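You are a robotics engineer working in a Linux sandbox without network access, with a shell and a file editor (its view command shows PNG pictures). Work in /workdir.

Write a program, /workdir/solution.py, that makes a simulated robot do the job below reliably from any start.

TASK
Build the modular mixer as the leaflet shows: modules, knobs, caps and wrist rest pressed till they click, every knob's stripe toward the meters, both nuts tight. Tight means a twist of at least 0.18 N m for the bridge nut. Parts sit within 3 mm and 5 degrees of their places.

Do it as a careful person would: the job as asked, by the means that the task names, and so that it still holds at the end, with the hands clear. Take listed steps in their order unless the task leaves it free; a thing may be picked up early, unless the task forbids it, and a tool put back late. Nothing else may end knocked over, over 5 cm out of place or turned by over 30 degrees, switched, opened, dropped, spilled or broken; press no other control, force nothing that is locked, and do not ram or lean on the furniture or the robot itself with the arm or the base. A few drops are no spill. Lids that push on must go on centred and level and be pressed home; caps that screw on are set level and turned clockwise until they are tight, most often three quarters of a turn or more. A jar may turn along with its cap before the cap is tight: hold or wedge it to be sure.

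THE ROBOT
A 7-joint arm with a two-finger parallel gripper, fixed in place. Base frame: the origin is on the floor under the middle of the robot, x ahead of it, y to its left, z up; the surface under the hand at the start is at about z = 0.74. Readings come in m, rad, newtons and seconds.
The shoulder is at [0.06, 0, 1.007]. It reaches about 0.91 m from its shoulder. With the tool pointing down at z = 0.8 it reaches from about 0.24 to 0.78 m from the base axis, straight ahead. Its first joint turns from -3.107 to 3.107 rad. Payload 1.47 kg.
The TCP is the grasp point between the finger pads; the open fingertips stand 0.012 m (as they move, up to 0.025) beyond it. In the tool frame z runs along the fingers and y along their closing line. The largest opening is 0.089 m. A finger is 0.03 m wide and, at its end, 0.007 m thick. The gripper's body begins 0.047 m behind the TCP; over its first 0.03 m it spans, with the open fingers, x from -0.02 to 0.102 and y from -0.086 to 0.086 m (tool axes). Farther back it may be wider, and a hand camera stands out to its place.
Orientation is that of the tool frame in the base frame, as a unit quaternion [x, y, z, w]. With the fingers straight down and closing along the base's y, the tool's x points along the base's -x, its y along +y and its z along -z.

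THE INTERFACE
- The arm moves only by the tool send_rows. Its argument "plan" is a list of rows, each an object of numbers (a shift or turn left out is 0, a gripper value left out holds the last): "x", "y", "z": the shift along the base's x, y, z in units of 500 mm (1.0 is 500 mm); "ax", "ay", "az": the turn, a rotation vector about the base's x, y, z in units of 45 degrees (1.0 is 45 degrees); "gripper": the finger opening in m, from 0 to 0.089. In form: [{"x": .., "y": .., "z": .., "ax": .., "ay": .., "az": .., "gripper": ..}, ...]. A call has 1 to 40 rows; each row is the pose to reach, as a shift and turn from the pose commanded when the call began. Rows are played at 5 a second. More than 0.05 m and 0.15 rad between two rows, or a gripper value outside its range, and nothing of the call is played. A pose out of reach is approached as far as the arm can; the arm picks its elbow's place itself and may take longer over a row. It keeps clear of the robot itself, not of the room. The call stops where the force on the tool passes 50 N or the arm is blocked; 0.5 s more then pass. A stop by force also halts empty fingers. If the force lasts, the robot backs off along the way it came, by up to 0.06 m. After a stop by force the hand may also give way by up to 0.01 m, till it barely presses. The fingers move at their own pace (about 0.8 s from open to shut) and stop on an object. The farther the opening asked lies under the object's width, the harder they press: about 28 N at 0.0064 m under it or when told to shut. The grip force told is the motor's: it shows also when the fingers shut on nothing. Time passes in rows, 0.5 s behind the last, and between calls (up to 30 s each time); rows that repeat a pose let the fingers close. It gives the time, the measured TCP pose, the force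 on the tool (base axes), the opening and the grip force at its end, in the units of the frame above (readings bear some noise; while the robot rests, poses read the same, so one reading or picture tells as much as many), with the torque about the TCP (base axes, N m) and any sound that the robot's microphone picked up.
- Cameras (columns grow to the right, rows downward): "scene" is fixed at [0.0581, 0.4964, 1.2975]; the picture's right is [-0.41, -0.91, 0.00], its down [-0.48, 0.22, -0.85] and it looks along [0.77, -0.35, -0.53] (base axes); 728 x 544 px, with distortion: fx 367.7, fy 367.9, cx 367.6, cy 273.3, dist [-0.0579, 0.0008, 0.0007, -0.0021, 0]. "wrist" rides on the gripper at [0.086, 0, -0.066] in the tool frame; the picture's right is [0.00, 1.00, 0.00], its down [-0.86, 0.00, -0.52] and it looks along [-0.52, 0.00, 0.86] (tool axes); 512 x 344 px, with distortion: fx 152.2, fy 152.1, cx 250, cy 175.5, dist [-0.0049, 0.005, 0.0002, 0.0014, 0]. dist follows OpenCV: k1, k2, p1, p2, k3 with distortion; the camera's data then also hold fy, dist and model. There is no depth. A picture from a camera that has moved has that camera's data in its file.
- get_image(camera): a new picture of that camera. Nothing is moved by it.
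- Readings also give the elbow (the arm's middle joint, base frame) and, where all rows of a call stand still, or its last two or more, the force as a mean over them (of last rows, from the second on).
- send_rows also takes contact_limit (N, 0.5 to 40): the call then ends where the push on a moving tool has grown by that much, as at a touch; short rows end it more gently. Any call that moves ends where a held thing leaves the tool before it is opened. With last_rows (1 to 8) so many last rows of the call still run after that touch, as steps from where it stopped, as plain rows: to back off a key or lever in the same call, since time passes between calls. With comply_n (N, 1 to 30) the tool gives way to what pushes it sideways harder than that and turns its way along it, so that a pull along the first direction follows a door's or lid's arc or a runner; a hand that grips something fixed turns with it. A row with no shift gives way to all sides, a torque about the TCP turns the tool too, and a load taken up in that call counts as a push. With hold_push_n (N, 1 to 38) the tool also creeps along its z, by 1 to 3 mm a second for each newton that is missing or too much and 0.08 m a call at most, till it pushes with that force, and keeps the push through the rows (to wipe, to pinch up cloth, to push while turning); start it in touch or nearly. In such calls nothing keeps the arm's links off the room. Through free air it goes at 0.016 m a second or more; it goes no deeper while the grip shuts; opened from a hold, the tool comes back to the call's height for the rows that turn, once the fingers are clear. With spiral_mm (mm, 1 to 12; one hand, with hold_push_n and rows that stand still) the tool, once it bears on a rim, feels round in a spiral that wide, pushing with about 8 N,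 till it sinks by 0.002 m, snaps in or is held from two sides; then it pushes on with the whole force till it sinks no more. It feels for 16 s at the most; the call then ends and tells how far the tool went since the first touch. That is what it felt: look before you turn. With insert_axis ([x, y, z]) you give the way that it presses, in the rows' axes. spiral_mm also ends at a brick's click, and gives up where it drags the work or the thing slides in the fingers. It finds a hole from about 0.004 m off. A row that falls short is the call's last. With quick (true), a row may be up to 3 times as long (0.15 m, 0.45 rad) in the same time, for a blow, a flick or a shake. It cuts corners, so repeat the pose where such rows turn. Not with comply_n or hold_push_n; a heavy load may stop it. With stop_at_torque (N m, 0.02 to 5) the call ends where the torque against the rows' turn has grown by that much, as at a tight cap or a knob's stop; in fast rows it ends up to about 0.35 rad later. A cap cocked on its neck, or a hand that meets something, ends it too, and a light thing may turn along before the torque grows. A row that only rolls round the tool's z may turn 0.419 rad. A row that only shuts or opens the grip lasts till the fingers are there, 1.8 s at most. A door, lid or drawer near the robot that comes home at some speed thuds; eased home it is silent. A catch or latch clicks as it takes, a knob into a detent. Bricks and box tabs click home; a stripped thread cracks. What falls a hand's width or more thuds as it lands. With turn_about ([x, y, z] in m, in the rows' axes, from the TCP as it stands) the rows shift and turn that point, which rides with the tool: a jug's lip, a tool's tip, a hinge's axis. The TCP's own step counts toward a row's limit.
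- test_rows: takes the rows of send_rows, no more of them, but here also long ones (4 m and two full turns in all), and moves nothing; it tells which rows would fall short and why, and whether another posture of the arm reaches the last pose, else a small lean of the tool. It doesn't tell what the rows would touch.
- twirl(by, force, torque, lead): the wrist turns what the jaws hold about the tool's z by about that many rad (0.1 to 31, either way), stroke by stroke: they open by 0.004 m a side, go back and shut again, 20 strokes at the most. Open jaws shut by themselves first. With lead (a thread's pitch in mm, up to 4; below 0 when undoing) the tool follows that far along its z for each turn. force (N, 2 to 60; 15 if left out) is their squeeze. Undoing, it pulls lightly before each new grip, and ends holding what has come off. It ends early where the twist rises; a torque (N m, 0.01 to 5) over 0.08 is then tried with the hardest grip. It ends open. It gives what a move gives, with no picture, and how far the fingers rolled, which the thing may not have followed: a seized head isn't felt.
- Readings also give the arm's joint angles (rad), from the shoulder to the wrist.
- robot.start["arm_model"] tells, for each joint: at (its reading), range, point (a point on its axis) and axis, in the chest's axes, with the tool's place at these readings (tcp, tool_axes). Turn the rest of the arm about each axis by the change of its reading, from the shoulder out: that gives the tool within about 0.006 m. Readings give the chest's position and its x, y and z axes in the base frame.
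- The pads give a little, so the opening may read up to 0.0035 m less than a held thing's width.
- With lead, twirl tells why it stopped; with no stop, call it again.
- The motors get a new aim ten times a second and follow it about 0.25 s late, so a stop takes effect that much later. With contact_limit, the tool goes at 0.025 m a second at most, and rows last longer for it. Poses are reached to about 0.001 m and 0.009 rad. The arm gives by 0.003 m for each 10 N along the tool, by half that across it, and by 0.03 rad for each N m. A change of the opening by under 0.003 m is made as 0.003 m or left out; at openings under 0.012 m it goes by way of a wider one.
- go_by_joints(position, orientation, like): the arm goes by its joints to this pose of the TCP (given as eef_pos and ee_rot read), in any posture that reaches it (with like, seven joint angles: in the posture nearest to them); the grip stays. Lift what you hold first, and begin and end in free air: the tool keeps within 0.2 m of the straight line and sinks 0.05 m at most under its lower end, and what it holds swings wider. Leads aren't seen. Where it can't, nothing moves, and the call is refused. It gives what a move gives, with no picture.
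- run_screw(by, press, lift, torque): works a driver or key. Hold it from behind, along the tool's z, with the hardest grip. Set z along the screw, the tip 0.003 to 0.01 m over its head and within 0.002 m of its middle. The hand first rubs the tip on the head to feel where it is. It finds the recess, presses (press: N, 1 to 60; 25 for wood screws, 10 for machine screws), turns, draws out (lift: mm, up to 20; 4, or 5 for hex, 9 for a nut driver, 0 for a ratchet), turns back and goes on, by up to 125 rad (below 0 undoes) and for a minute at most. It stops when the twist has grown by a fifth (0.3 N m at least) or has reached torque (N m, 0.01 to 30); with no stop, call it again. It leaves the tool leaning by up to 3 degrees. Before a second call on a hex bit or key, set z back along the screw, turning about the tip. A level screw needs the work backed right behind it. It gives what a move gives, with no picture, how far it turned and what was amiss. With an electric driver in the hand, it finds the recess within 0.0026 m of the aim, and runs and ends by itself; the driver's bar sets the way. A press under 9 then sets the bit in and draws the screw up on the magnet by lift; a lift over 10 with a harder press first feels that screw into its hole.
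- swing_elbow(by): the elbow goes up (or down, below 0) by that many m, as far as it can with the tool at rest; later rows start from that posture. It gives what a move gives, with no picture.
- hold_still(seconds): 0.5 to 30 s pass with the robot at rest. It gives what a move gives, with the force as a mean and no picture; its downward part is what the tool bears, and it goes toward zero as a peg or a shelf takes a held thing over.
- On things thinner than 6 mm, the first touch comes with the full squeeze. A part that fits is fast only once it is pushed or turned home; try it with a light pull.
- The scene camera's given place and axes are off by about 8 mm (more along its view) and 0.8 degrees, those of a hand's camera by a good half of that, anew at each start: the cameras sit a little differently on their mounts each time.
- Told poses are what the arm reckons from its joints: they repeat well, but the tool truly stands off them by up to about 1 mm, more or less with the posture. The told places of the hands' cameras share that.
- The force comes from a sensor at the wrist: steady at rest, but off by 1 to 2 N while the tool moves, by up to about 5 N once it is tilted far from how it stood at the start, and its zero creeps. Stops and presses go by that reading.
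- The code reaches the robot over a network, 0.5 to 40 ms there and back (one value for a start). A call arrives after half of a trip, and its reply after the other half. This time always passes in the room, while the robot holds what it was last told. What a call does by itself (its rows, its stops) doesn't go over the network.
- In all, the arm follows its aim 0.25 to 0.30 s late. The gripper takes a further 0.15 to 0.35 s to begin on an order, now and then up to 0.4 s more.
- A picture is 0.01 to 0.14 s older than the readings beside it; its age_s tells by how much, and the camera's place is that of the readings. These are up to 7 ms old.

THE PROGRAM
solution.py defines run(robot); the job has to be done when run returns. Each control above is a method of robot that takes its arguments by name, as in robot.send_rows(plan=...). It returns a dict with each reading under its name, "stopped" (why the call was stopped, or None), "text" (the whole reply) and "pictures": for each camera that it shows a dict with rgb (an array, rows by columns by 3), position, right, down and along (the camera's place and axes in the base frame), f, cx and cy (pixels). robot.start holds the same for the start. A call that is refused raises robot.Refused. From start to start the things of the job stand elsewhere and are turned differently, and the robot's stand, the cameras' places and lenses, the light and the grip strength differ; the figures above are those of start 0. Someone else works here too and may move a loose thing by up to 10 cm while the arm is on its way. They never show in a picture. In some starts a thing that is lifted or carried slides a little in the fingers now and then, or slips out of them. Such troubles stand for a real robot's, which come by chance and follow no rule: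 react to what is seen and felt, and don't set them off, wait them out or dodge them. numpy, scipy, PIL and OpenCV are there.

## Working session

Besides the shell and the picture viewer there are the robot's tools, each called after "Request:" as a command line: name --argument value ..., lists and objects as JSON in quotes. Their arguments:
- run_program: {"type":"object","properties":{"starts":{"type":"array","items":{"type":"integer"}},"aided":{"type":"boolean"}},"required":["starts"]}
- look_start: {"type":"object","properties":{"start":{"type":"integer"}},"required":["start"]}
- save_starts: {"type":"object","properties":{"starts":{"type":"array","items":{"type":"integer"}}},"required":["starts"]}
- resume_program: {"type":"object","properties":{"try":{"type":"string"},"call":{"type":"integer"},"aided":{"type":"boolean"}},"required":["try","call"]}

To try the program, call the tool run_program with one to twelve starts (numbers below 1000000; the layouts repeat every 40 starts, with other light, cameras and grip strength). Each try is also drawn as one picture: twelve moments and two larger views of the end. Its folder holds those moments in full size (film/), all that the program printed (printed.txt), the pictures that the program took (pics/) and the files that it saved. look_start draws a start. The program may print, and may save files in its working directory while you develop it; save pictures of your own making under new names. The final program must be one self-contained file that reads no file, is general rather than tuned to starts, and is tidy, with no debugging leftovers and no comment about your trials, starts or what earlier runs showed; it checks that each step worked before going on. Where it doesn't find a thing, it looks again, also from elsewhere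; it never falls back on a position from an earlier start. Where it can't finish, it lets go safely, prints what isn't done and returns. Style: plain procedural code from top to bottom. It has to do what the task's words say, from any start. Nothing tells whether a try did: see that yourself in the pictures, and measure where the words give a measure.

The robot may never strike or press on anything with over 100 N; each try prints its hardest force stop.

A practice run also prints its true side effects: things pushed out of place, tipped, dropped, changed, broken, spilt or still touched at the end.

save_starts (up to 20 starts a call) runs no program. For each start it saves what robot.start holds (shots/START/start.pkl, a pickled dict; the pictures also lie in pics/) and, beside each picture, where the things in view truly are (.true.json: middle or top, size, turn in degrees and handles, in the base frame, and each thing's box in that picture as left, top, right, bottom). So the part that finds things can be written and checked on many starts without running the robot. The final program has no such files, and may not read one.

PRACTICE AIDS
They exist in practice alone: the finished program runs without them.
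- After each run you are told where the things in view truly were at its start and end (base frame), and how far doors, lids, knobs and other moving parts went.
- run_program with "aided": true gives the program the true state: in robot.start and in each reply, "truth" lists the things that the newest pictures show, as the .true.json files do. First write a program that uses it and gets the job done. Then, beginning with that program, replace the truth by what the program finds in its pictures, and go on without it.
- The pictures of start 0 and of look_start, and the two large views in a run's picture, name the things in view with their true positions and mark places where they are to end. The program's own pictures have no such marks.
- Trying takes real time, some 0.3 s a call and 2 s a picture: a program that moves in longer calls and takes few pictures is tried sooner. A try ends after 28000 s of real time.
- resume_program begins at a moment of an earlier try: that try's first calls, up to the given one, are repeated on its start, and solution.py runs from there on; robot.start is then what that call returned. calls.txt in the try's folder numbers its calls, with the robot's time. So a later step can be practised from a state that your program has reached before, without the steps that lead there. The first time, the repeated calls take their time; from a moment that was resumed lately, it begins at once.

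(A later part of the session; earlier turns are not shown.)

```bash
cd /workdir; cat dev/core_job.py
```

```text
# ---------------------------------------------------------------- looking

def view(point, distance, spin=None, aside=0.045):
    """A picture of a point from about this far in front of the fingers, with the hand as upright as its reach allows."""
    spin = np.clip(spin_of(state["aim"]), -1.5, 1.5) if spin is None else spin
    part, relief, choices = held(), ground(0.01), []
    points = hand_skin(state["width"] if part else WIDE)
    if part:
        points = np.vstack([points, apply(part["grip"], MODELS[part["kind"]]["skin"])])
    for tilt in (0, 0.2, 0.4, 0.6, 0.8):
        for turn in (0, 0.6, -0.6, 1.3, -1.3):
            for side in (aside, aside - 0.045, aside + 0.045):
                tool = outward(heading(point), np.hypot(*point[:2]), point[2], tilt, np.clip(spin + turn, -2.4, 2.4))
                tool = tool @ pose((-side, 0, -distance))
                up = max(0, lift_for(tool, points, relief) + 0.02)
                tool = shifted(tool, UP * up)
                choices.append((tilt + 0.3 * abs(turn) + 4 * abs(side - aside) + 12 * up + 9 * (not reachable(tool, 0.012)), tool))
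    travel(min(choices, key=lambda c: c[0])[1], None if part else WIDE)
    return look()


def survey():
    """Pictures of the whole table from high up, in a fan that goes each way till the table ends."""
    first, shots = state["azimuth"], []
    for way in (1, -1):
        for i in range(way < 0, 7):
            azimuth = first + 0.42 * way * i
            ray = np.outer(np.arange(0.35, 0.75, 0.01), (np.cos(azimuth), np.sin(azimuth)))
            if abs(azimuth) > 2.3 or i > 1 and np.sum(table_outline(shots)[cell_of(ray)]) < 3:
                break
            for radius, tilt in ((0.38, 0.35), (0.56, 0.6))[::1 - 2 * (i % 2)]:
                target = outward(azimuth, radius, 0.96, tilt)
                travel(target, None if held() else WIDE)
                shots.append(look())
            if "table" not in state:
                state["table"] = table_colour(shots, np.abs(radii() - 0.6) < 0.2)
    return shots


def first_look():
    """Survey the table, find the frame and with it the camera's true place on the hand, then find the parts."""
    frame, shots = things[0], survey()
    state["table"] = table_colour(shots, table_outline(shots) & (radii() < 0.75))
    map_table(shots)
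    guesses, close, fits_found = outlines(shots, 45, 233, 244, 9), [], []
    among_parts = [np.linalg.norm(cells_at(0)[..., :2] - at, axis=2) < size for at, size in ((0, 0.72), (guesses[0][:2], 0.22))]
    state["tall"][np.any(among_parts, 0) & (state["tall"] > 0.07)] = 0.07
    for x, y, yaw in guesses:
        if not close or np.hypot(x - centre[0], y - centre[1]) > 0.08:
            centre = np.array([x, y, TABLE + 0.045])
            close = [view(centre, 0.115, spin) for spin in (-2.2, -0.75, 0.75, 2.2)]
        for quarter in range(4):
            frame["pose"], state["mount"] = flat(x, y, yaw + quarter * np.pi / 2), np.eye(4)
            fits_found.append((calibrate(frame, close), frame["pose"], state["mount"]))
        match, frame["pose"], state["mount"] = max(fits_found, key=lambda f: f[0])
        if match > 0.68 and len(fits_found) > 4:
            break
    if match < 0.5:
        raise RuntimeError("the frame isn't found")
    shots += close
    refine(frame, shots, ON_TABLE, mount=True)
    state["tall"] *= 0
    find_long(shots)
    map_table(shots)
    hunt(shots)


def find_frame(shots):
    frame, trials = things[0], []
    for x, y, yaw in outlines(shots, 45, 233, 244, 6):
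        for quarter in range(4):
            put(frame, flat(x, y, yaw + quarter * np.pi / 2))
            trials.append((fit_lying(frame, nearest(shots, middle(frame), 3) or shots, 0.016, 0.04), frame["pose"]))
    match, place = max(trials, key=lambda t: t[0], default=(0, None))
    put(frame, place if match > 0.5 else None)


def hunt(shots):
    """Find what is missing in these pictures, and in closer ones of whatever they leave unexplained."""
    looked = []
    for _ in range(4):
        if things[0]["pose"] is None:
            find_frame(shots)
        if things[0]["pose"] is not None:
            find(shots)
        places = [p for p in strange_places(shots) if all(np.linalg.norm(p - q) > 0.05 for q in looked)] if missing() else []
        if not places:
            return
        looked.append(places[0])
        shots = shots + [view(places[0], 0.12, spin) for spin in (-1.0, 1.0)]


def lose(thing):
    """Forget where a part is. If that was only a guess since it was last seen, the place is noted as misleading."""
    if "last seen" in thing:
        state["misled"].append((thing["kind"], middle(thing)))
    thing.setdefault("last seen", middle(thing))
    put(thing, None)


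def recover():
    """Find the missing parts again: first round the place where one was last seen, then on the whole table."""
    for point in [t["last seen"] for t in missing() if "last seen" in t][:1]:
        hunt([view(np.r_[point[:2], TABLE + 0.03], 0.13, spin) for spin in (-1.9, 0, 1.9)])
    if missing():
        shots = survey()
        for shot in shots:
            notice(shot)
        hunt(shots)
        for thing in missing():
            thing["tries"] += 4
    for thing in loose():
        if "last seen" in thing and thing["pose"] is not None:
            thing["tries"] += 1
            inspect(thing)


def notice(shot):
    """Forget the places of loose parts that this picture shows to be gone."""
    for thing in loose():
        if thing["pose"][2, 3] < TABLE + 0.04 and gone(thing, shot):
            place, thing["pose"] = thing["pose"], None
            there = thing["kind"] not in ("bridge", "rest") and fitted(thing["kind"], place, [shot], 0.002, 0.02)["merit"] > 0.55
            thing["pose"] = place
            if not there:
                lose(thing)


def confirm(thing, shots, allowed):
    """Fit a loose part anew in close pictures; if it isn't within so much of where it was, it counts as lost."""
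    before = middle(thing)
    kind, place = thing["kind"], thing["pose"]
    put(thing, None)
    trial = fitted(kind, place, shots, 0.006, 0.1 if kind in SMALL else 0.04)
    turn = turn_between(place, trial["pose"])[2] * (kind == "knob" and upright(trial))
    put(thing, trial["pose"] @ pose(turn=UP * (believed(turn) - turn)))
    if trial["merit"] < 0.45 or np.linalg.norm(middle(thing) - before) > allowed:
        lose(thing)
    for shot in shots:
        notice(shot)
    return thing["pose"] is not None


def from_both_sides(point, distance, shots):
    """These pictures and one more, with the hand turned the other way."""
    spin = spin_of(state["aim"])
    return shots + [view(point, distance, spin - 2.6 * np.sign(spin + 1e-6))]


def inspect(thing):
    """Take a close look at a loose part: where it is, which side is down and, for a module, which one it is."""
    kind, place, centre = thing["kind"], thing["pose"], middle(thing)
    distance, floor = 0.07 if kind in SMALL else 0.1, apply(place, MODELS[kind]["corners"])[:, 2].min()
    shots = [view(centre, distance)]
    if propped(thing) or kind == "rest":
        shots = from_both_sides(centre, distance, shots)
    if kind in SMALL or kind != "module" and not propped(thing):
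        put(thing, None)
        trial = best_face(kind, place, floor, shots, RESTS_ON[kind])
        if len(shots) == 1 and (not upright(trial) or trial["merit"] < 0.7):
            shots = from_both_sides(centre, distance, shots)
            trial = best_face(kind, place, floor, shots, RESTS_ON[kind])
        put(thing, trial["pose"])
    if not confirm(thing, shots, 0.012 if propped(thing) else 0.008):
        return False
    thing.pop("last seen", None)
    if kind == "module":
        names = [name for name in BAYS if all(t["colour"] != name for t in things if "seat" in t)]
        thing["colour"] = module_name(thing, shots, names) if upright(thing) else None
    return True


def see_grip(thing, shot):
    """Measure how a part sits in the fingers: off to one side, or else slid down between them."""
    small, start, fits_found = thing["kind"] in SMALL, thing["grip"], []
    for spans, freedom in (({0: 0.003, 1: 0.0025}, (0.003, 0.002, 0.0007)), ({2: 0.009, 1: 0.0025}, (0.0007, 0.002, 0.003))):
        thing["grip"] = start
        search(thing, [shot], {**spans, 4: 0.1 if small else 0.06})
        match = refine(thing, [shot], (*freedom, 0.02, 0.05, 0.02))
        off = (thing["grip"] - start)[:3, :3] @ MODELS[thing["kind"]]["middle"] + (thing["grip"] - start)[:3, 3]
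        fits_found.append((match - 40 * max(abs(off[0]) - 0.002, 0) - 0.06 * (2 in spans) - 40 * max(-off[2] - 0.002, 0), thing["grip"]))
    match, thing["grip"] = max(fits_found, key=lambda f: f[0])
    if thing["kind"] == "knob":
        angle, plain = stripe(thing, [shot])
        if plain > 0.15:
            thing["grip"] = thing["grip"] @ pose(turn=UP * believed(angle))
    return match


# ---------------------------------------------------------------- handling

def still_held(thing):
    """Whether the part is still between the fingers; if it isn't, the hand opens and the part counts as lost."""
    if "grip" not in thing:
        return False
    thing["pose"] = state["tool"] @ thing["grip"]
    if state["reply"]["finger_force"] > 10 and thing["width"] - 0.005 < state["width"] < thing["opening"] - 0.007:
        return True
    del thing["grip"]
    lose(thing)
    set_grip(max(thing["width"], state["width"]) + 0.008)
    move(shifted(state["aim"], UP * 0.05))
    return False


def pick(thing, plan):
    """Look once more from just above, then go down and pinch the part. Returns whether it is held."""
    opening = plan["opening"]
    wide = min(opening + 0.035, WIDE)
    if travel(over(thing["pose"] @ plan["reach"], wide, 0.035), wide) or not confirm(thing, [look()], 0.004) or missing():
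        return False
    tool = thing["pose"] @ plan["reach"]
    if lift_for(tool, hand_skin(opening), ground(without=thing)) > 0.0005:
        state["balked"].append(tool)
        return False
    start = over(tool, opening, 0.015)
    move(shifted(tool, UP * max(state["aim"][2, 3] - tool[2, 3], 0.015)), opening)
    stopped = settle(start, 0.001) or move(shifted(state["aim"], tool[:3, 3] - start[:3, 3]), step=0.005, contact_limit=6)
    if stopped and state["tool"][2, 3] - tool[2, 3] > 0.003:
        state["balked"].append(tool)
        move(start)
        return False
    set_grip(0.0)
    short = apply(inverse(state["tool"]), tool[:3, 3]) * (1, 0, 1)
    thing.update(grip=shifted(plan["grip"], short), width=plan["width"], opening=opening, origin=thing["pose"])
    return still_held(thing)


def let_go(thing):
    """Open the fingers a little and draw back along them."""
    thing["pose"] = state["tool"] @ thing.pop("grip")
    set_grip(state["width"] + 0.009)
    back = state["aim"] if abs(state["aim"][2, 1]) < 0.3 else state["aim"] @ pose((0, 0, -0.025))
    play(straight(state["aim"], back, 0.006) + straight(back, shifted(back, UP * 0.04), 0.015))


def put_down(thing, landing, side):
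    """Carry the held part to this pose on the table and let go of it there; it will come to rest on that side."""
    tool = landing @ inverse(thing["grip"])
    tool = shifted(tool, UP * max(-0.004, TABLE + 0.001 - apply(tool, hand_skin(state["width"] + 0.009))[:, 2].min()))
    travel(shifted(tool, UP * 0.02))
    if still_held(thing):
        move(tool, step=0.002, contact_limit=3)
    if still_held(thing):
        let_go(thing)
        put(thing, laid(thing["kind"], thing["pose"], side))


def put_aside(thing):
    """Put the held part down on the nearest free place, or else where it came from."""
    side = underside(thing["pose"])
    put_down(thing, next(landings(thing, dict(thing, lean=side)), thing["origin"]), side)


def above_seat(thing, seat):
    return (state["tool"] @ thing["grip"] - things[0]["pose"] @ seat)[2, 3]


def see_frame(shot):
    """Fit the frame anew in this picture. Returns whether it is where it was; if not, it is looked for."""
    frame = things[0]
    before = middle(frame)
    if fit_lying(frame, [shot], 0.005, 0.02) > 0.4:
        return np.linalg.norm(middle(frame) - before) < 0.003
    lose(frame)
    recover()
    if frame["pose"] is None:
        raise RuntimeError("the frame isn't found")
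    del frame["last seen"]
    return False


def line_up(thing, seat):
    """Bring the held part just above its seat, measuring both in one picture. Returns whether it is there."""
    frame, clear = things[0], FITTING[thing["kind"]][0]
    for _ in range(4):
        hover = shifted(frame["pose"] @ seat, UP * (clear + 0.008)) @ inverse(thing["grip"])
        if np.linalg.norm(hover[:3, 3] - state["aim"][:3, 3]) > 0.02:
            travel(hover)
        else:
            move(hover, step=0.01)
        if not still_held(thing):
            return False
        shot = look()
        if not see_frame(shot):
            continue
        match = see_grip(thing, shot)
        tool = frame["pose"] @ seat @ inverse(thing["grip"])
        if match < 0.3 or not reachable(tool) or lift_for(tool, hand_skin(state["width"] + 0.004), ground()) > 0.002:
            return False
        if np.linalg.norm(turn_between(tool, hover)) < 0.1 and np.linalg.norm((tool - hover)[:2, 3]) < 0.004:
            return not settle(shifted(tool, UP * clear), 0.0004) and still_held(thing)
    return False


def push(force, aside=0.0, **more):
    play([shifted(state["aim"], aside)] * 6, hold_push_n=force, insert_axis=[0, 0, -1], **more)


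def clicked():
    return "snap" in state["heard"]


def feed_in(thing, seat):
    """Lower the held part into its seat, feeling for the way in if it stands on a rim, and push it as the fingers can.
    One that is down without a click may be off its middle: it is eased to each side and pushed again.
    Returns whether it went in; a part that is wedged on the way has not, nor has a nut that meets no thread."""
    clear, inside, forces = FITTING[thing["kind"]][:3]
    move(shifted(state["aim"], -UP * (clear + 0.002)), step=0.002, contact_limit=3)
    before, spirals = np.inf, 0
    while still_held(thing) and above_seat(thing, seat) > (0.002 if thing["kind"] == "bridge" else inside) and not clicked():
        stuck, before = before - above_seat(thing, seat) < 0.0015, above_seat(thing, seat)
        if stuck and (spirals == 2 or before < inside):
            break
        push(8, **({"spiral_mm": 3 + spirals} if stuck else {}))
        spirals += stuck
    for force in forces:
        if not clicked() and still_held(thing) and above_seat(thing, seat) < inside:
            push(force)
    for way in circle(4) if forces else ():
        if not clicked() and still_held(thing) and above_seat(thing, seat) < 0.003:
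            push(3, flat(0, 0, heading(state["aim"][:3, 3]))[:3, :3] @ way * -0.002)
            push(forces[-1])
    if thing["kind"] == "nut":
        return "grip" in thing and 0.003 < above_seat(thing, seat) < inside
    return clicked() or "grip" in thing and above_seat(thing, seat) < (0.005 if forces else inside)


def tamp(thing, seat, along=0.0):
    """Press on a part in its seat with the shut fingertips, harder and harder till it clicks.
    Returns how far it then stands above its seat."""
    top = apply(things[0]["pose"] @ seat, np.array([along, -0.003 * (thing["kind"] == "module"), 2 * MODELS[thing["kind"]]["half"][2]]))
    tool = pose(top + UP * fingertip(0), state["aim"][:3, :3])
    height = max(state["aim"][2, 3] - tool[2, 3], FITTING[thing["kind"]][1] + 0.006)
    move(pose(np.r_[state["aim"][:2, 3], tool[2, 3] + height], tool[:3, :3]))
    move(shifted(tool, UP * height), 0.0)
    move(shifted(tool, -UP * 0.002), step=0.004, contact_limit=3)
    for force in FITTING[thing["kind"]][3]:
        if not clicked():
            push(force)
    left = state["tool"][2, 3] - tool[2, 3]
    thing["pose"] = shifted(things[0]["pose"] @ seat, UP * left)
    move(shifted(state["aim"], UP * 0.03))
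    return left


def press_home(thing, seat):
    """Let go of a part in its seat and press it home from above, unless it has clicked. Returns whether it is home."""
    if "grip" in thing:
        let_go(thing)
    for along in (0, 0.055, -0.055) if thing["kind"] in ("bridge", "rest") else (0,):
        if clicked() or tamp(thing, seat, along) < 0.002 and thing["kind"] == "bridge":
            return True
    return clicked()


def tighten(nut, seat):
    """Screw down the nut that the fingers hold on its stud. Returns whether it came down and tight."""
    nut["pose"], reason = state["tool"] @ nut.pop("grip"), None
    for _ in range(6):
        reason = take_reading(state["robot"].twirl(by=20, force=15, torque=0.28, lead=1.0))["stopped"]
        state["aim"] = state["tool"]
        if reason:
            break
    move(shifted(state["aim"], UP * 0.03))
    left = tamp(nut, seat)
    if left > 0.003 or left > -0.003 and not any(word in (reason or "") for word in ("torque", "too hard")):
        raise RuntimeError("a nut doesn't come down tight")
    return left > -0.003


def mount(thing, seat):
    """Put the held part on its seat, or else put it aside."""
    for _ in range(3):
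        state["heard"] = ""
        if not line_up(thing, seat):
            break
        if feed_in(thing, seat):
            if tighten(thing, seat) if thing["kind"] == "nut" else press_home(thing, seat):
                thing["seat"], thing["pose"] = seat, things[0]["pose"] @ seat
            return
        if "grip" not in thing:
            return
        rise_by = FITTING[thing["kind"]][0] + 0.01 - above_seat(thing, seat)
        if move(shifted(state["tool"], UP * rise_by), step=0.004, contact_limit=14) and still_held(thing):
            let_go(thing)
            lose(thing)
            return
    if still_held(thing):
        put_aside(thing)


def stripe_error(knob, shots):
    """How far a mounted knob is turned off its place."""
    place, knob["pose"] = knob["pose"], None
    trial = fitted("knob", place, shots, 0.001, 0)
    knob["pose"] = place
    return wrap(heading(trial["pose"][:, 0]) - heading(place[:, 0]))


def check_stripes():
    """Look at each module's knobs from close above. A knob that has clicked is fast, so one that is off is only noted."""
    for x in BAYS.values():
        pair = [t for t in things if t["kind"] == "knob" and abs(t["seat"][0, 3] - x * MM) < MM]
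        point = np.mean([middle(t) for t in pair], 0) + UP * 0.009
        shots = [view(point, 0.035, spin, 0.07) for spin in (-1.5, 1.5)]
        if all(see_frame(shot) for shot in shots):
            for knob in pair:
                knob["askew"] = abs(stripe_error(knob, shots)) > np.radians(5)


def advance(thing):
    """Take one part one step on: mount it, turn it over, or move it or its neighbour so that the hand gets at it."""
    thing["tries"] += 1
    if abs(state["reply"]["joint angles"][2]) > 0.7:
        high = outward(heading(state["aim"][:3, 3]), 0.45, 1.0, 0.3)
        travel(high, WIDE)
        unwind(high)
    if not inspect(thing) or missing():
        return
    plan = plan_next(thing)
    if not plan:
        thing, plan = plan_clearing(thing)
    state["heard"] = ""
    if not plan or not pick(thing, plan):
        return
    under = [seat for seat in free_seats(thing) if np.abs(things[0]["pose"] @ seat - thing["pose"])[:3, 3].max() < 0.004]
    if under and clicked():
        let_go(thing)
        thing["seat"], thing["pose"] = under[0], things[0]["pose"] @ under[0]
    elif "seat" in plan:
        mount(thing, plan["seat"])
    else:
        put_down(thing, plan["landing"], plan["side"])


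def effort(thing):
    """A guess at how hard it is to mount this part next; one that lies on the frame or on another part comes first."""
    direct, way = plan_mounting(thing, ground()), np.linalg.norm(middle(thing) - middle(things[0]))
    return 0.3 * thing["tries"] + (not direct) + 0.5 * (not upright(thing)) + way - 2.5 * propped(thing)


def build():
    first_look()
    for kind in ("module", "knob", "cap", "bridge", "rest", "nut"):
        for thing in things:
            thing["tries"] *= thing["kind"] != kind
        while left := [t for t in things if t["kind"] == kind and "seat" not in t]:
            if max(t["tries"] for t in left + things[:1]) >= PATIENCE:
                raise RuntimeError("a %s can't be found or mounted" % kind)
            if missing():
                recover()
            else:
                advance(min(left + [t for t in loose() if propped(t)], key=effort))
        if kind == "knob":
            check_stripes()


def finish():
    """Put down what is held, take the hand away and say how things stand."""
    if held() and still_held(held()):
        put_aside(held())
    travel(outward(heading(state["aim"][:3, 3]), 0.45, 1.0, 0.3), WIDE)
    left = [" ".join(filter(None, (t["colour"], t["kind"]))) for t in things[1:] if "seat" not in t or t.get("askew")]
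    print("Not in place: " + ", ".join(left) if left else "The mixer is built.")


def run(robot):
    state.clear()
    state.update(robot=robot, bias=np.zeros(3), heard="", misled=[], balked=[], mount=np.eye(4), tall=np.zeros(GRID, np.float32))
    things[:] = [{"kind": kind, "colour": None if kind in ("frame", "module") else colour, "pose": None, "tries": 0}
                 for kind, colour, _ in [("frame", None, None)] + SEATS]
    take_reading(robot.start)
    state["aim"], state["azimuth"] = state["tool"], heading(state["tool"][:3, 3])
    try:
        unwind(outward(state["azimuth"], 0.45, 1.0, 0.3))
        build()
    except (RuntimeError, robot.Refused) as reason:
        print("Stopped:", reason)
    finish()
```

```bash
cd /workdir/dev; cat wrap.py; echo ------; cat x_drop.py; echo ------; cat q1.py; echo ------; cat q2.py; echo -----; cat load.py; echo ----; cat sub.py lg.sh sm.sh; echo; cat sn.py; cat cropat.py; ls ../runs | tail -30; df -h /workdir | tail -1
```

```text
# ======================= development wrapper =======================
import pickle, time, traceback, zlib, copy
DEV = {'n': 0, 'truth': [], 'snaps': [], 'pic': 0}
def note(*a):
    with open('log.txt', 'a') as f: print(*a, file=f)
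def desc(T):
    if T is None: return 'None'
    e = Rotation.from_matrix(T[:3, :3]).as_euler('ZYX', degrees=True)
    return '(%.1f %.1f %.1f|%.1f %.1f %.1f)' % (*(T[:3, 3] * 1000), *e)
def nm(t): return '%s%d.%s' % (t['kind'], [i for i, u in enumerate(things) if u is t][0] if any(u is t for u in things) else -1, t.get('colour'))
def vs_truth(t, P=None):
    P = t['pose'] if P is None else P
    if P is None: return ''
    m = apply(P, MODELS[t['kind']]['middle']); c = [u for u in DEV['truth'] if t['kind'] in u['name']]
    if not c: return ''
    u = min(c, key=lambda u: np.linalg.norm(np.array(u['centre']) - m)); d = (m - u['centre']) * 1e3
    if np.linalg.norm(d) > 30: return ''
    return 'ERR[%.1f %.1f %.1f|%.1f] tilt %s %s' % (*d, np.degrees(wrap(heading(P[:, 0]) - np.radians(u['yaw']))), u['tilt'], u['name'][:4])
SKIP = ('time_s', 'eef_pos', 'ee_rot', 'wrist_force', 'ft_torque', 'width', 'finger_force', 'joint angles', 'elbow', 'chest position', 'chest axes', 'mean force', 'stops so far', 'truth')
class Capped(Exception): pass
class Spy:
    def __init__(s, r): s.r = r; s.start = r.start; s.Refused = r.Refused
    def __getattr__(s, name):
        def call(**kw):
            if DEV['n'] > DEV.get('cap', 1000): raise Capped()
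            r = getattr(s.r, name)(**kw); DEV['n'] += 1
            tr = r.get('truth')
            if tr: DEV['truth'] = tr['things'] if isinstance(tr, dict) else tr
            if name == 'get_image': return r
            extra = [l[:200 if name != 'twirl' else 400].replace('the force on the tool changed by as much as was asked', 'TOUCH').replace('the commanded pose is now the measured one', '') for l in r['text'].split('\n') if l.split(':')[0] not in SKIP and l.strip() and l[0] not in ' {[}]']
            k = {a: b for a, b in kw.items() if a not in ('plan', 'insert_axis', 'position', 'orientation', 'like')}
            note('  #%d %s%s t%.0f p[%.1f %.1f %.1f] F[%.1f %.1f %.1f] Tz%.2f w%.1f g%.0f j7 %.2f j3 %.1f' % (DEV['n'], len(kw['plan']) if 'plan' in kw else name, k or '', r['time_s'], *(np.array(r['eef_pos']) * 1e3), *r['wrist_force'], r['ft_torque'][2], r['width'] * 1e3, r['finger_force'], r['joint angles'][6], r['joint angles'][2]), *extra)
            return r
        return call
def spy(name, after=None, before=None):
    f = globals()[name]
    def g(*a, **k):
        x = before(*a, **k) if before else None
        t0 = time.process_time(); r = f(*a, **k); DEV['dt'] = time.process_time() - t0
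        if after: after(r, x, *a, **k)
        return r
    globals()[name] = g
def snap(r, x):
    r['n'] = DEV['n']; DEV['last'] = r
    with open('snaps.pkl', 'ab') as f:
        pickle.dump({'n': DEV['n'], 'shot': {k: v for k, v in r.items() if k != 'rgb'}, 'png': cv2.imencode('.png', np.uint8(r['rgb']))[1], 'things': copy.deepcopy(things), 'mount': state['mount'], 'table': state.get('table'), 'truth': DEV['truth']}, f)
def checkpoint(*a):
    d = {'state': {k: v for k, v in state.items() if k not in ('robot', 'reply')}, 'things': things, 'n': DEV['n']}
    open('ck%04d.z' % DEV['n'], 'wb').write(zlib.compress(pickle.dumps(d), 1))
def plan_note(r, x, t):
    if not r: note('PLAN none', nm(t)); return
    T = t['pose'] @ r['reach']
    note('PLAN', nm(t), 'cost %.2f w%.0f' % (r['cost'], r['width'] * 1e3), 'tilt %.0f spin %.1f' % (np.degrees(np.arccos(min(1, -T[2, 2]))), spin_of(T)), 'seat ' + desc(r['seat']) if 'seat' in r else 'land %s side %s' % (desc(r['landing']), np.round(r['side'], 1)), '%.1fs' % DEV['dt'])
def all_things(r, x, *a):
    note('FOUND %.0fs mount %s' % (DEV['dt'], desc(state['mount'])), 'missing', [nm(t) for t in missing()])
    for t, old in zip(things, x):
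        if t['pose'] is not None and (old or DEV.get('all')): note('    ', nm(t), desc(t['pose']), vs_truth(t))
spy('look', snap)
spy('advance', None, lambda t: (checkpoint(), note('ADVANCE', nm(t), 'tries', t['tries'], 'call', DEV['n'])))
spy('recover', None, lambda: missing() and (checkpoint(), note('RECOVER', [nm(t) for t in missing()], 'call', DEV['n'])))
spy('plan_next', plan_note)
spy('hunt', all_things, lambda s: [t['pose'] is None or t['kind'] == 'frame' for t in things])
spy('lose', None, lambda t: (note('LOSE', nm(t), desc(t['pose']), 'call', DEV['n'], 'by', [f.name for f in traceback.extract_stack()[-7:-2] if f.name not in ('g', '<lambda>')]), DEV.setdefault('lost', []).append(t['kind'][:3] + str(DEV['n']))))
spy('fitted', lambda r, x, *a: DEV.update(merit=r['merit']))
spy('confirm', lambda r, x, t, *a: note('confirm @%d' % DEV['n'], nm(t), r, '%.2f' % DEV['merit'], desc(t['pose']), '' if not r else 'moved %.1f' % (1e3 * np.linalg.norm(middle(t) - x)), vs_truth(t)), lambda t, *a: middle(t))
spy('inspect', lambda r, x, t: r and note('inspect', nm(t), desc(t['pose']), vs_truth(t)))
spy('see_grip', lambda r, x, t, s: note('grip @%d' % DEV['n'], nm(t), '%.2f' % r, 'change', desc(pose((t['grip'] - x)[:3, 3], (t['grip'] @ inverse(x))[:3, :3])), vs_truth(t, s['tool'] @ t['grip'])), lambda t, s: t['grip'].copy())
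spy('fit_lying', lambda r, x, t, s, *a: t is things[0] and len(s) == 1 and note('frame @%d %.2f' % (DEV['n'], r), desc(inverse(x) @ t['pose']), vs_truth(t)), lambda t, *a: t['pose'].copy())
spy('above_seat', lambda r, x, *a: (DEV.get('ab') != DEV['n'] and note('      above %.1f' % (r * 1e3)), DEV.update(ab=DEV['n'])))
spy('feed_in', lambda r, x, t, s: (note('FEED', nm(t), r), r or DEV.setdefault('miss', []).append(t['kind'][:3] + str(DEV['n']))))
spy('press_home', lambda r, x, t, s: (note('PRESS', nm(t), r, state['heard']), r or DEV.setdefault('miss', []).append('P' + t['kind'][:3] + str(DEV['n']))))
spy('tamp', lambda r, x, t, *a: note('tamp', nm(t), '%.1f' % (r * 1e3)))
spy('stripe_error', lambda r, x, t, s: note('stripe @%d' % DEV['n'], nm(t), '%.1f' % np.degrees(r), vs_truth(t)))
spy('check_stripes', None, lambda: checkpoint())
spy('plan_clearing', lambda r, x, t: note('CLEAR', r[0] and nm(r[0])))
spy('line_up', lambda r, x, t, s: note('lined', r, '' if not r else desc(inverse(things[0]['pose'] @ s) @ state['tool'] @ t['grip'])))
for extra in DEV_EXTRA: exec(extra)
real_run, real_first = run, first_look
def first_look():
    if not RESUME: return real_first()
    d = pickle.loads(zlib.decompress(open(RESUME, 'rb').read()))
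    state.update(d['state']); things[:] = d['things']; DEV['n'] = d['n']
if RESUME: unwind_real = unwind; unwind = lambda t: unwind_real(t) if 'top' in state else None
def run(robot):
    t0 = time.time()
    try: real_run(Spy(robot))
    except Capped: note('CAPPED'); print('CAPPED')
    except Exception: note(traceback.format_exc()); print(traceback.format_exc()[-500:])
    print('calls', DEV['n'], 'lost', *DEV.get('lost', [])[:5], 'miss', *DEV.get('miss', [])[:5])
------
# dev only: open the fingers once while a part is carried near or over the frame
import zlib as _z
DEV['cap'] = 1150
_travel = travel
def travel(target, opening=None):
    part = held()
    if 'rng' not in DEV:
        DEV['rng'] = np.random.default_rng(_z.crc32(state['robot'].start['pictures']['wrist']['rgb'].tobytes()))
        DEV['todo'] = {k: int(DEV['rng'].integers(n)) for k, n in DROPS.items()}
    r = _travel(target, opening)
    if part and not r and np.linalg.norm((target[:3, 3] - middle(things[0]))[:2]) < 0.14 and "grip" in part:
        k = part['kind']
        if k in DEV['todo'] and sum(t['kind'] == k and 'seat' in t for t in things) == DEV['todo'][k]:
            del DEV['todo'][k]
            g = DEV['rng']; way = part['origin'][:3, 3] - target[:3, 3]; way[2] = 0; way /= np.linalg.norm(way)
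            d = way * g.uniform(0.0, 0.16) + np.r_[g.normal(0, 0.01, 2), 0]
            t2 = shifted(target, d) @ pose(turn=(0, 0, g.normal(0, 0.4)))
            if not reachable(t2): t2 = shifted(target, d)
            pts = np.vstack([hand_skin(0.05), apply(part['grip'], MODELS[k]['skin'])])
            t2 = shifted(t2, UP * max(0, lift_for(t2, pts, ground(0.01)) + 0.012))
            _travel(t2)
            note('INJECT drop', nm(part), desc(inverse(things[0]['pose']) @ state['tool'] @ part['grip']))
            set_grip(state['width'] + 0.012)
    return r
DROPS = {'module': 4, 'knob': 8, 'cap': 4, 'bridge': 1, 'rest': 1, 'nut': 2}
------
exec(open('/workdir/dev/sn.py').read())
# q1.py RUN:n,n,n[:idx] ... : offline find of what is missing at these pictures
ims=[]
adopt0=adopt
def adopt(trials,least):
    adopt0(trials,least)
    if trials: print('   adopt',least,len(trials),' | '.join('%s %.2f %s'%(t['kind'][:3],t['merit'],desc(t['pose'])) for t in sorted(trials,key=lambda t:-t['merit'])[:2]))
for a in sys.argv[1:]:
    run,ns,*idx=a.split(':'); S=snaps(run); ns=[int(n) for n in ns.split(',')]; ck(run,ns[0]); state['misled']=[]
    shots=[restore(S[n]) for n in ns]
    for i in idx: things[int(i)]['pose']=None
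    lost=missing()
    for t in lost: t['last seen']=0
    t0=time.time(); find(shots); print(a,'%.0fs'%(time.time()-t0))
    for t in lost:
        if t['pose'] is None: print('  NOT FOUND',t['kind']); continue
        c=[u for u in S[ns[-1]]['truth'] if t['kind'] in u['name']]; m=middle(t)
        u=min(c,key=lambda u:np.linalg.norm(u['centre']-m)) if c else None
        print('  ',t['kind'],desc(t['pose']),u and (((m-u['centre'])*1e3).round(1),u['yaw'],u['tilt']))
    ims+=[overlay(s,lost,0.85) for s in shots[:3]]
tile(ims,3)
------
exec(open('/workdir/dev/sn.py').read())
from itertools import permutations
exec(open('/workdir/dev/new_fallen.py').read())
ims=[]
for a in sys.argv[1:]:
    k,n=a.split(':'); run='024_start'+k; S=snaps(run); ck(run,int(n)); ns=[m for m in sorted(S) if m>int(n)][:3]
    shots=[restore(S[m]) for m in ns]; t=missing()[0]; kind=t['kind']
    t0=time.time(); L=lines_in_the_air(shots,12); t1=time.time(); found=sorted(fallen_trials(kind,shots),key=lambda f:-f[0]); t2=time.time()
    c=[u for u in S[ns[-1]]['truth'] if kind in u['name']]
    print(a,kind,'%.1fs %.1fs'%(t1-t0,t2-t1))
    out=[]
    for r,P in found[:8]:
        tr={'kind':kind,'pose':P}; m=refine(tr,shots,(0.003,0.003,0.003,0.08,0.08,0.08)); out.append((m,r,tr))
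    for m,r,tr in sorted(out,key=lambda o:-o[0])[:2]:
        mid=middle(tr); u=min(c,key=lambda u:np.linalg.norm(u['centre']-mid)) if c else None
        print('   rate %.2f match %.2f'%(r,m),desc(tr['pose']),u and (((mid-u['centre'])*1e3).round(0),u['yaw'],u['tilt']),'gap %.0f'%(1e3*rise(apply(tr['pose'],MODELS[kind]['skin']),heights()).max()))
    im=overlay(shots[1],[max(out,key=lambda o:o[0])[2]],0.85)
    for i,(p,q) in enumerate(L):
        u=np.int32((project(shots[1],np.array([p,q]))+.5)*0.85); cv2.line(im,tuple(map(int,u[0])),tuple(map(int,u[1])),(0,255,255) if i<4 else (0,0,255),1)
    ims.append(im)
tile(ims,3)
-----
import pickle,sys,glob,time
exec(''.join(open('/workdir/dev/'+f).read() for f in FILES))
----
def sub(f,a,b,c=1):
    f='/workdir/dev/'+f; s=open(f).read(); assert a in s,(f,a); assert c!=1 or s.count(a)==1,('many',f,a); open(f,'w').write(s.replace(a,b))
#!/bin/sh
# lg.sh RUN from to : compact log between call numbers
awk -v a=${2:-0} -v b=${3:-99999} '{ if (match($0,/^  #[0-9]+/)) n=substr($0,4,RLENGTH-3)+0; if (n>=a && n<=b) print }' /workdir/runs/$1/log.txt | sed -e 's/ joints allow a turn about the tool.s z of: \[[^]]*\]//' -e 's/; the commanded pose now lies.*//' -e "s/'contact_limit': /cl/; s/'hold_push_n': /hp/; s/ j7 [-0-9.]* j3 [-0-9.]*//; s/ j7 [-0-9.]*//; s/^ *//" | cut -c1-${4:-200}
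#!/bin/sh
# sm.sh RUN : events only
grep -vE '^  #|^confirm @[0-9]+ [a-zA-Z0-9.]+ True|^frame @|^grip @|^inspect|^      above|^lined True|^FEED.*True|^stripe|^tamp|^     ' /workdir/runs/$1/log.txt | grep -vE '^PRESS.*True|^ADVANCE.*tries 0|^PLAN.*seat' | cut -c1-${2:-170}

FILES=['core_all.py','devtools.py']
exec(open('/workdir/dev/load.py').read())
import zlib
def snaps(run):
    out={}
    with open('/workdir/runs/%s/snaps.pkl'%run,'rb') as f:
        while True:
            try: d=pickle.load(f)
            except EOFError: break
            out[d['n']]=d
    return out
def shot_of(d):
    s=dict(d['shot']); s['rgb']=np.float32(cv2.imdecode(d['png'],1)); s.pop('tint',None); return s
def restore(d):
    import copy
    things[:]=copy.deepcopy(d['things']); state['mount']=d['mount']
    if d['table'] is not None: state['table']=d['table']
    return shot_of(d)
def ck(run,n):
    f=max((g for g in glob.glob('/workdir/runs/%s/ck*.z'%run) if int(g[-6:-2])<=n),default=None) or min(glob.glob('/workdir/runs/%s/ck*.z'%run))
    d=pickle.loads(zlib.decompress(open(f,'rb').read())); state.update(d['state']); state.setdefault('misled',[]); state.setdefault('balked',[]); things[:]=d['things']; return f
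def pic(d,scale=2,marks=True):
    s=restore(d); im=overlay(s,things if marks else [],scale); cv2.putText(im,str(d['n']),(5,20),0,0.7,(0,255,255),2); return im
if __name__=='__main__' and len(sys.argv)>2 and sys.argv[0].endswith('sn.py'):
    ims=[]; S={}
    sc=float(sys.argv[1])
    for a in sys.argv[2:]:
        if '_' in a: S=snaps(a); continue
        n=min(S,key=lambda k:abs(k-int(a.rstrip('r')))); ims.append(pic(S[n],sc,not a.endswith('r')))
    tile(ims,1 if len(ims)==1 else 2 if len(ims)<=4 or sc>1.1 else 3)
exec(open('/workdir/dev/sn.py').read())
# cropat.py scale half RUN @x,y,z n n ...   (mm)
sc,half=float(sys.argv[1]),int(sys.argv[2]); ims=[]
for a in sys.argv[3:]:
    if '_' in a: S=snaps(a); continue
    if a[0]=='@': P=np.array(eval(a[1:]))*MM; continue
    n=min(S,key=lambda k:abs(k-int(a))); s=restore(S[n])
    u=project(s,P); im=overlay(s,[],sc)
    im=cv2.getRectSubPix(im,(int(2*half*sc),)*2,tuple(map(float,(u+.5)*sc))); cv2.putText(im,str(n),(5,20),0,0.7,(0,255,255),2); ims.append(im)
tile(ims,max(1,1290//ims[0].shape[1]))
019_start166
019_start169
019_start174
020_start160
020_start164
020_start176
020_start179
020_start191
020_start192
020_start193
020_start194
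020_start196
020_start197
020_start198
020_start199
021_start176
022_start176
023_start176
024_start200
024_start201
024_start202
024_start203
024_start204
024_start205
024_start206
024_start207
024_start208
024_start209
024_start210
024_start211
/dev/vda        252G  8.0G   74G  10% /
```

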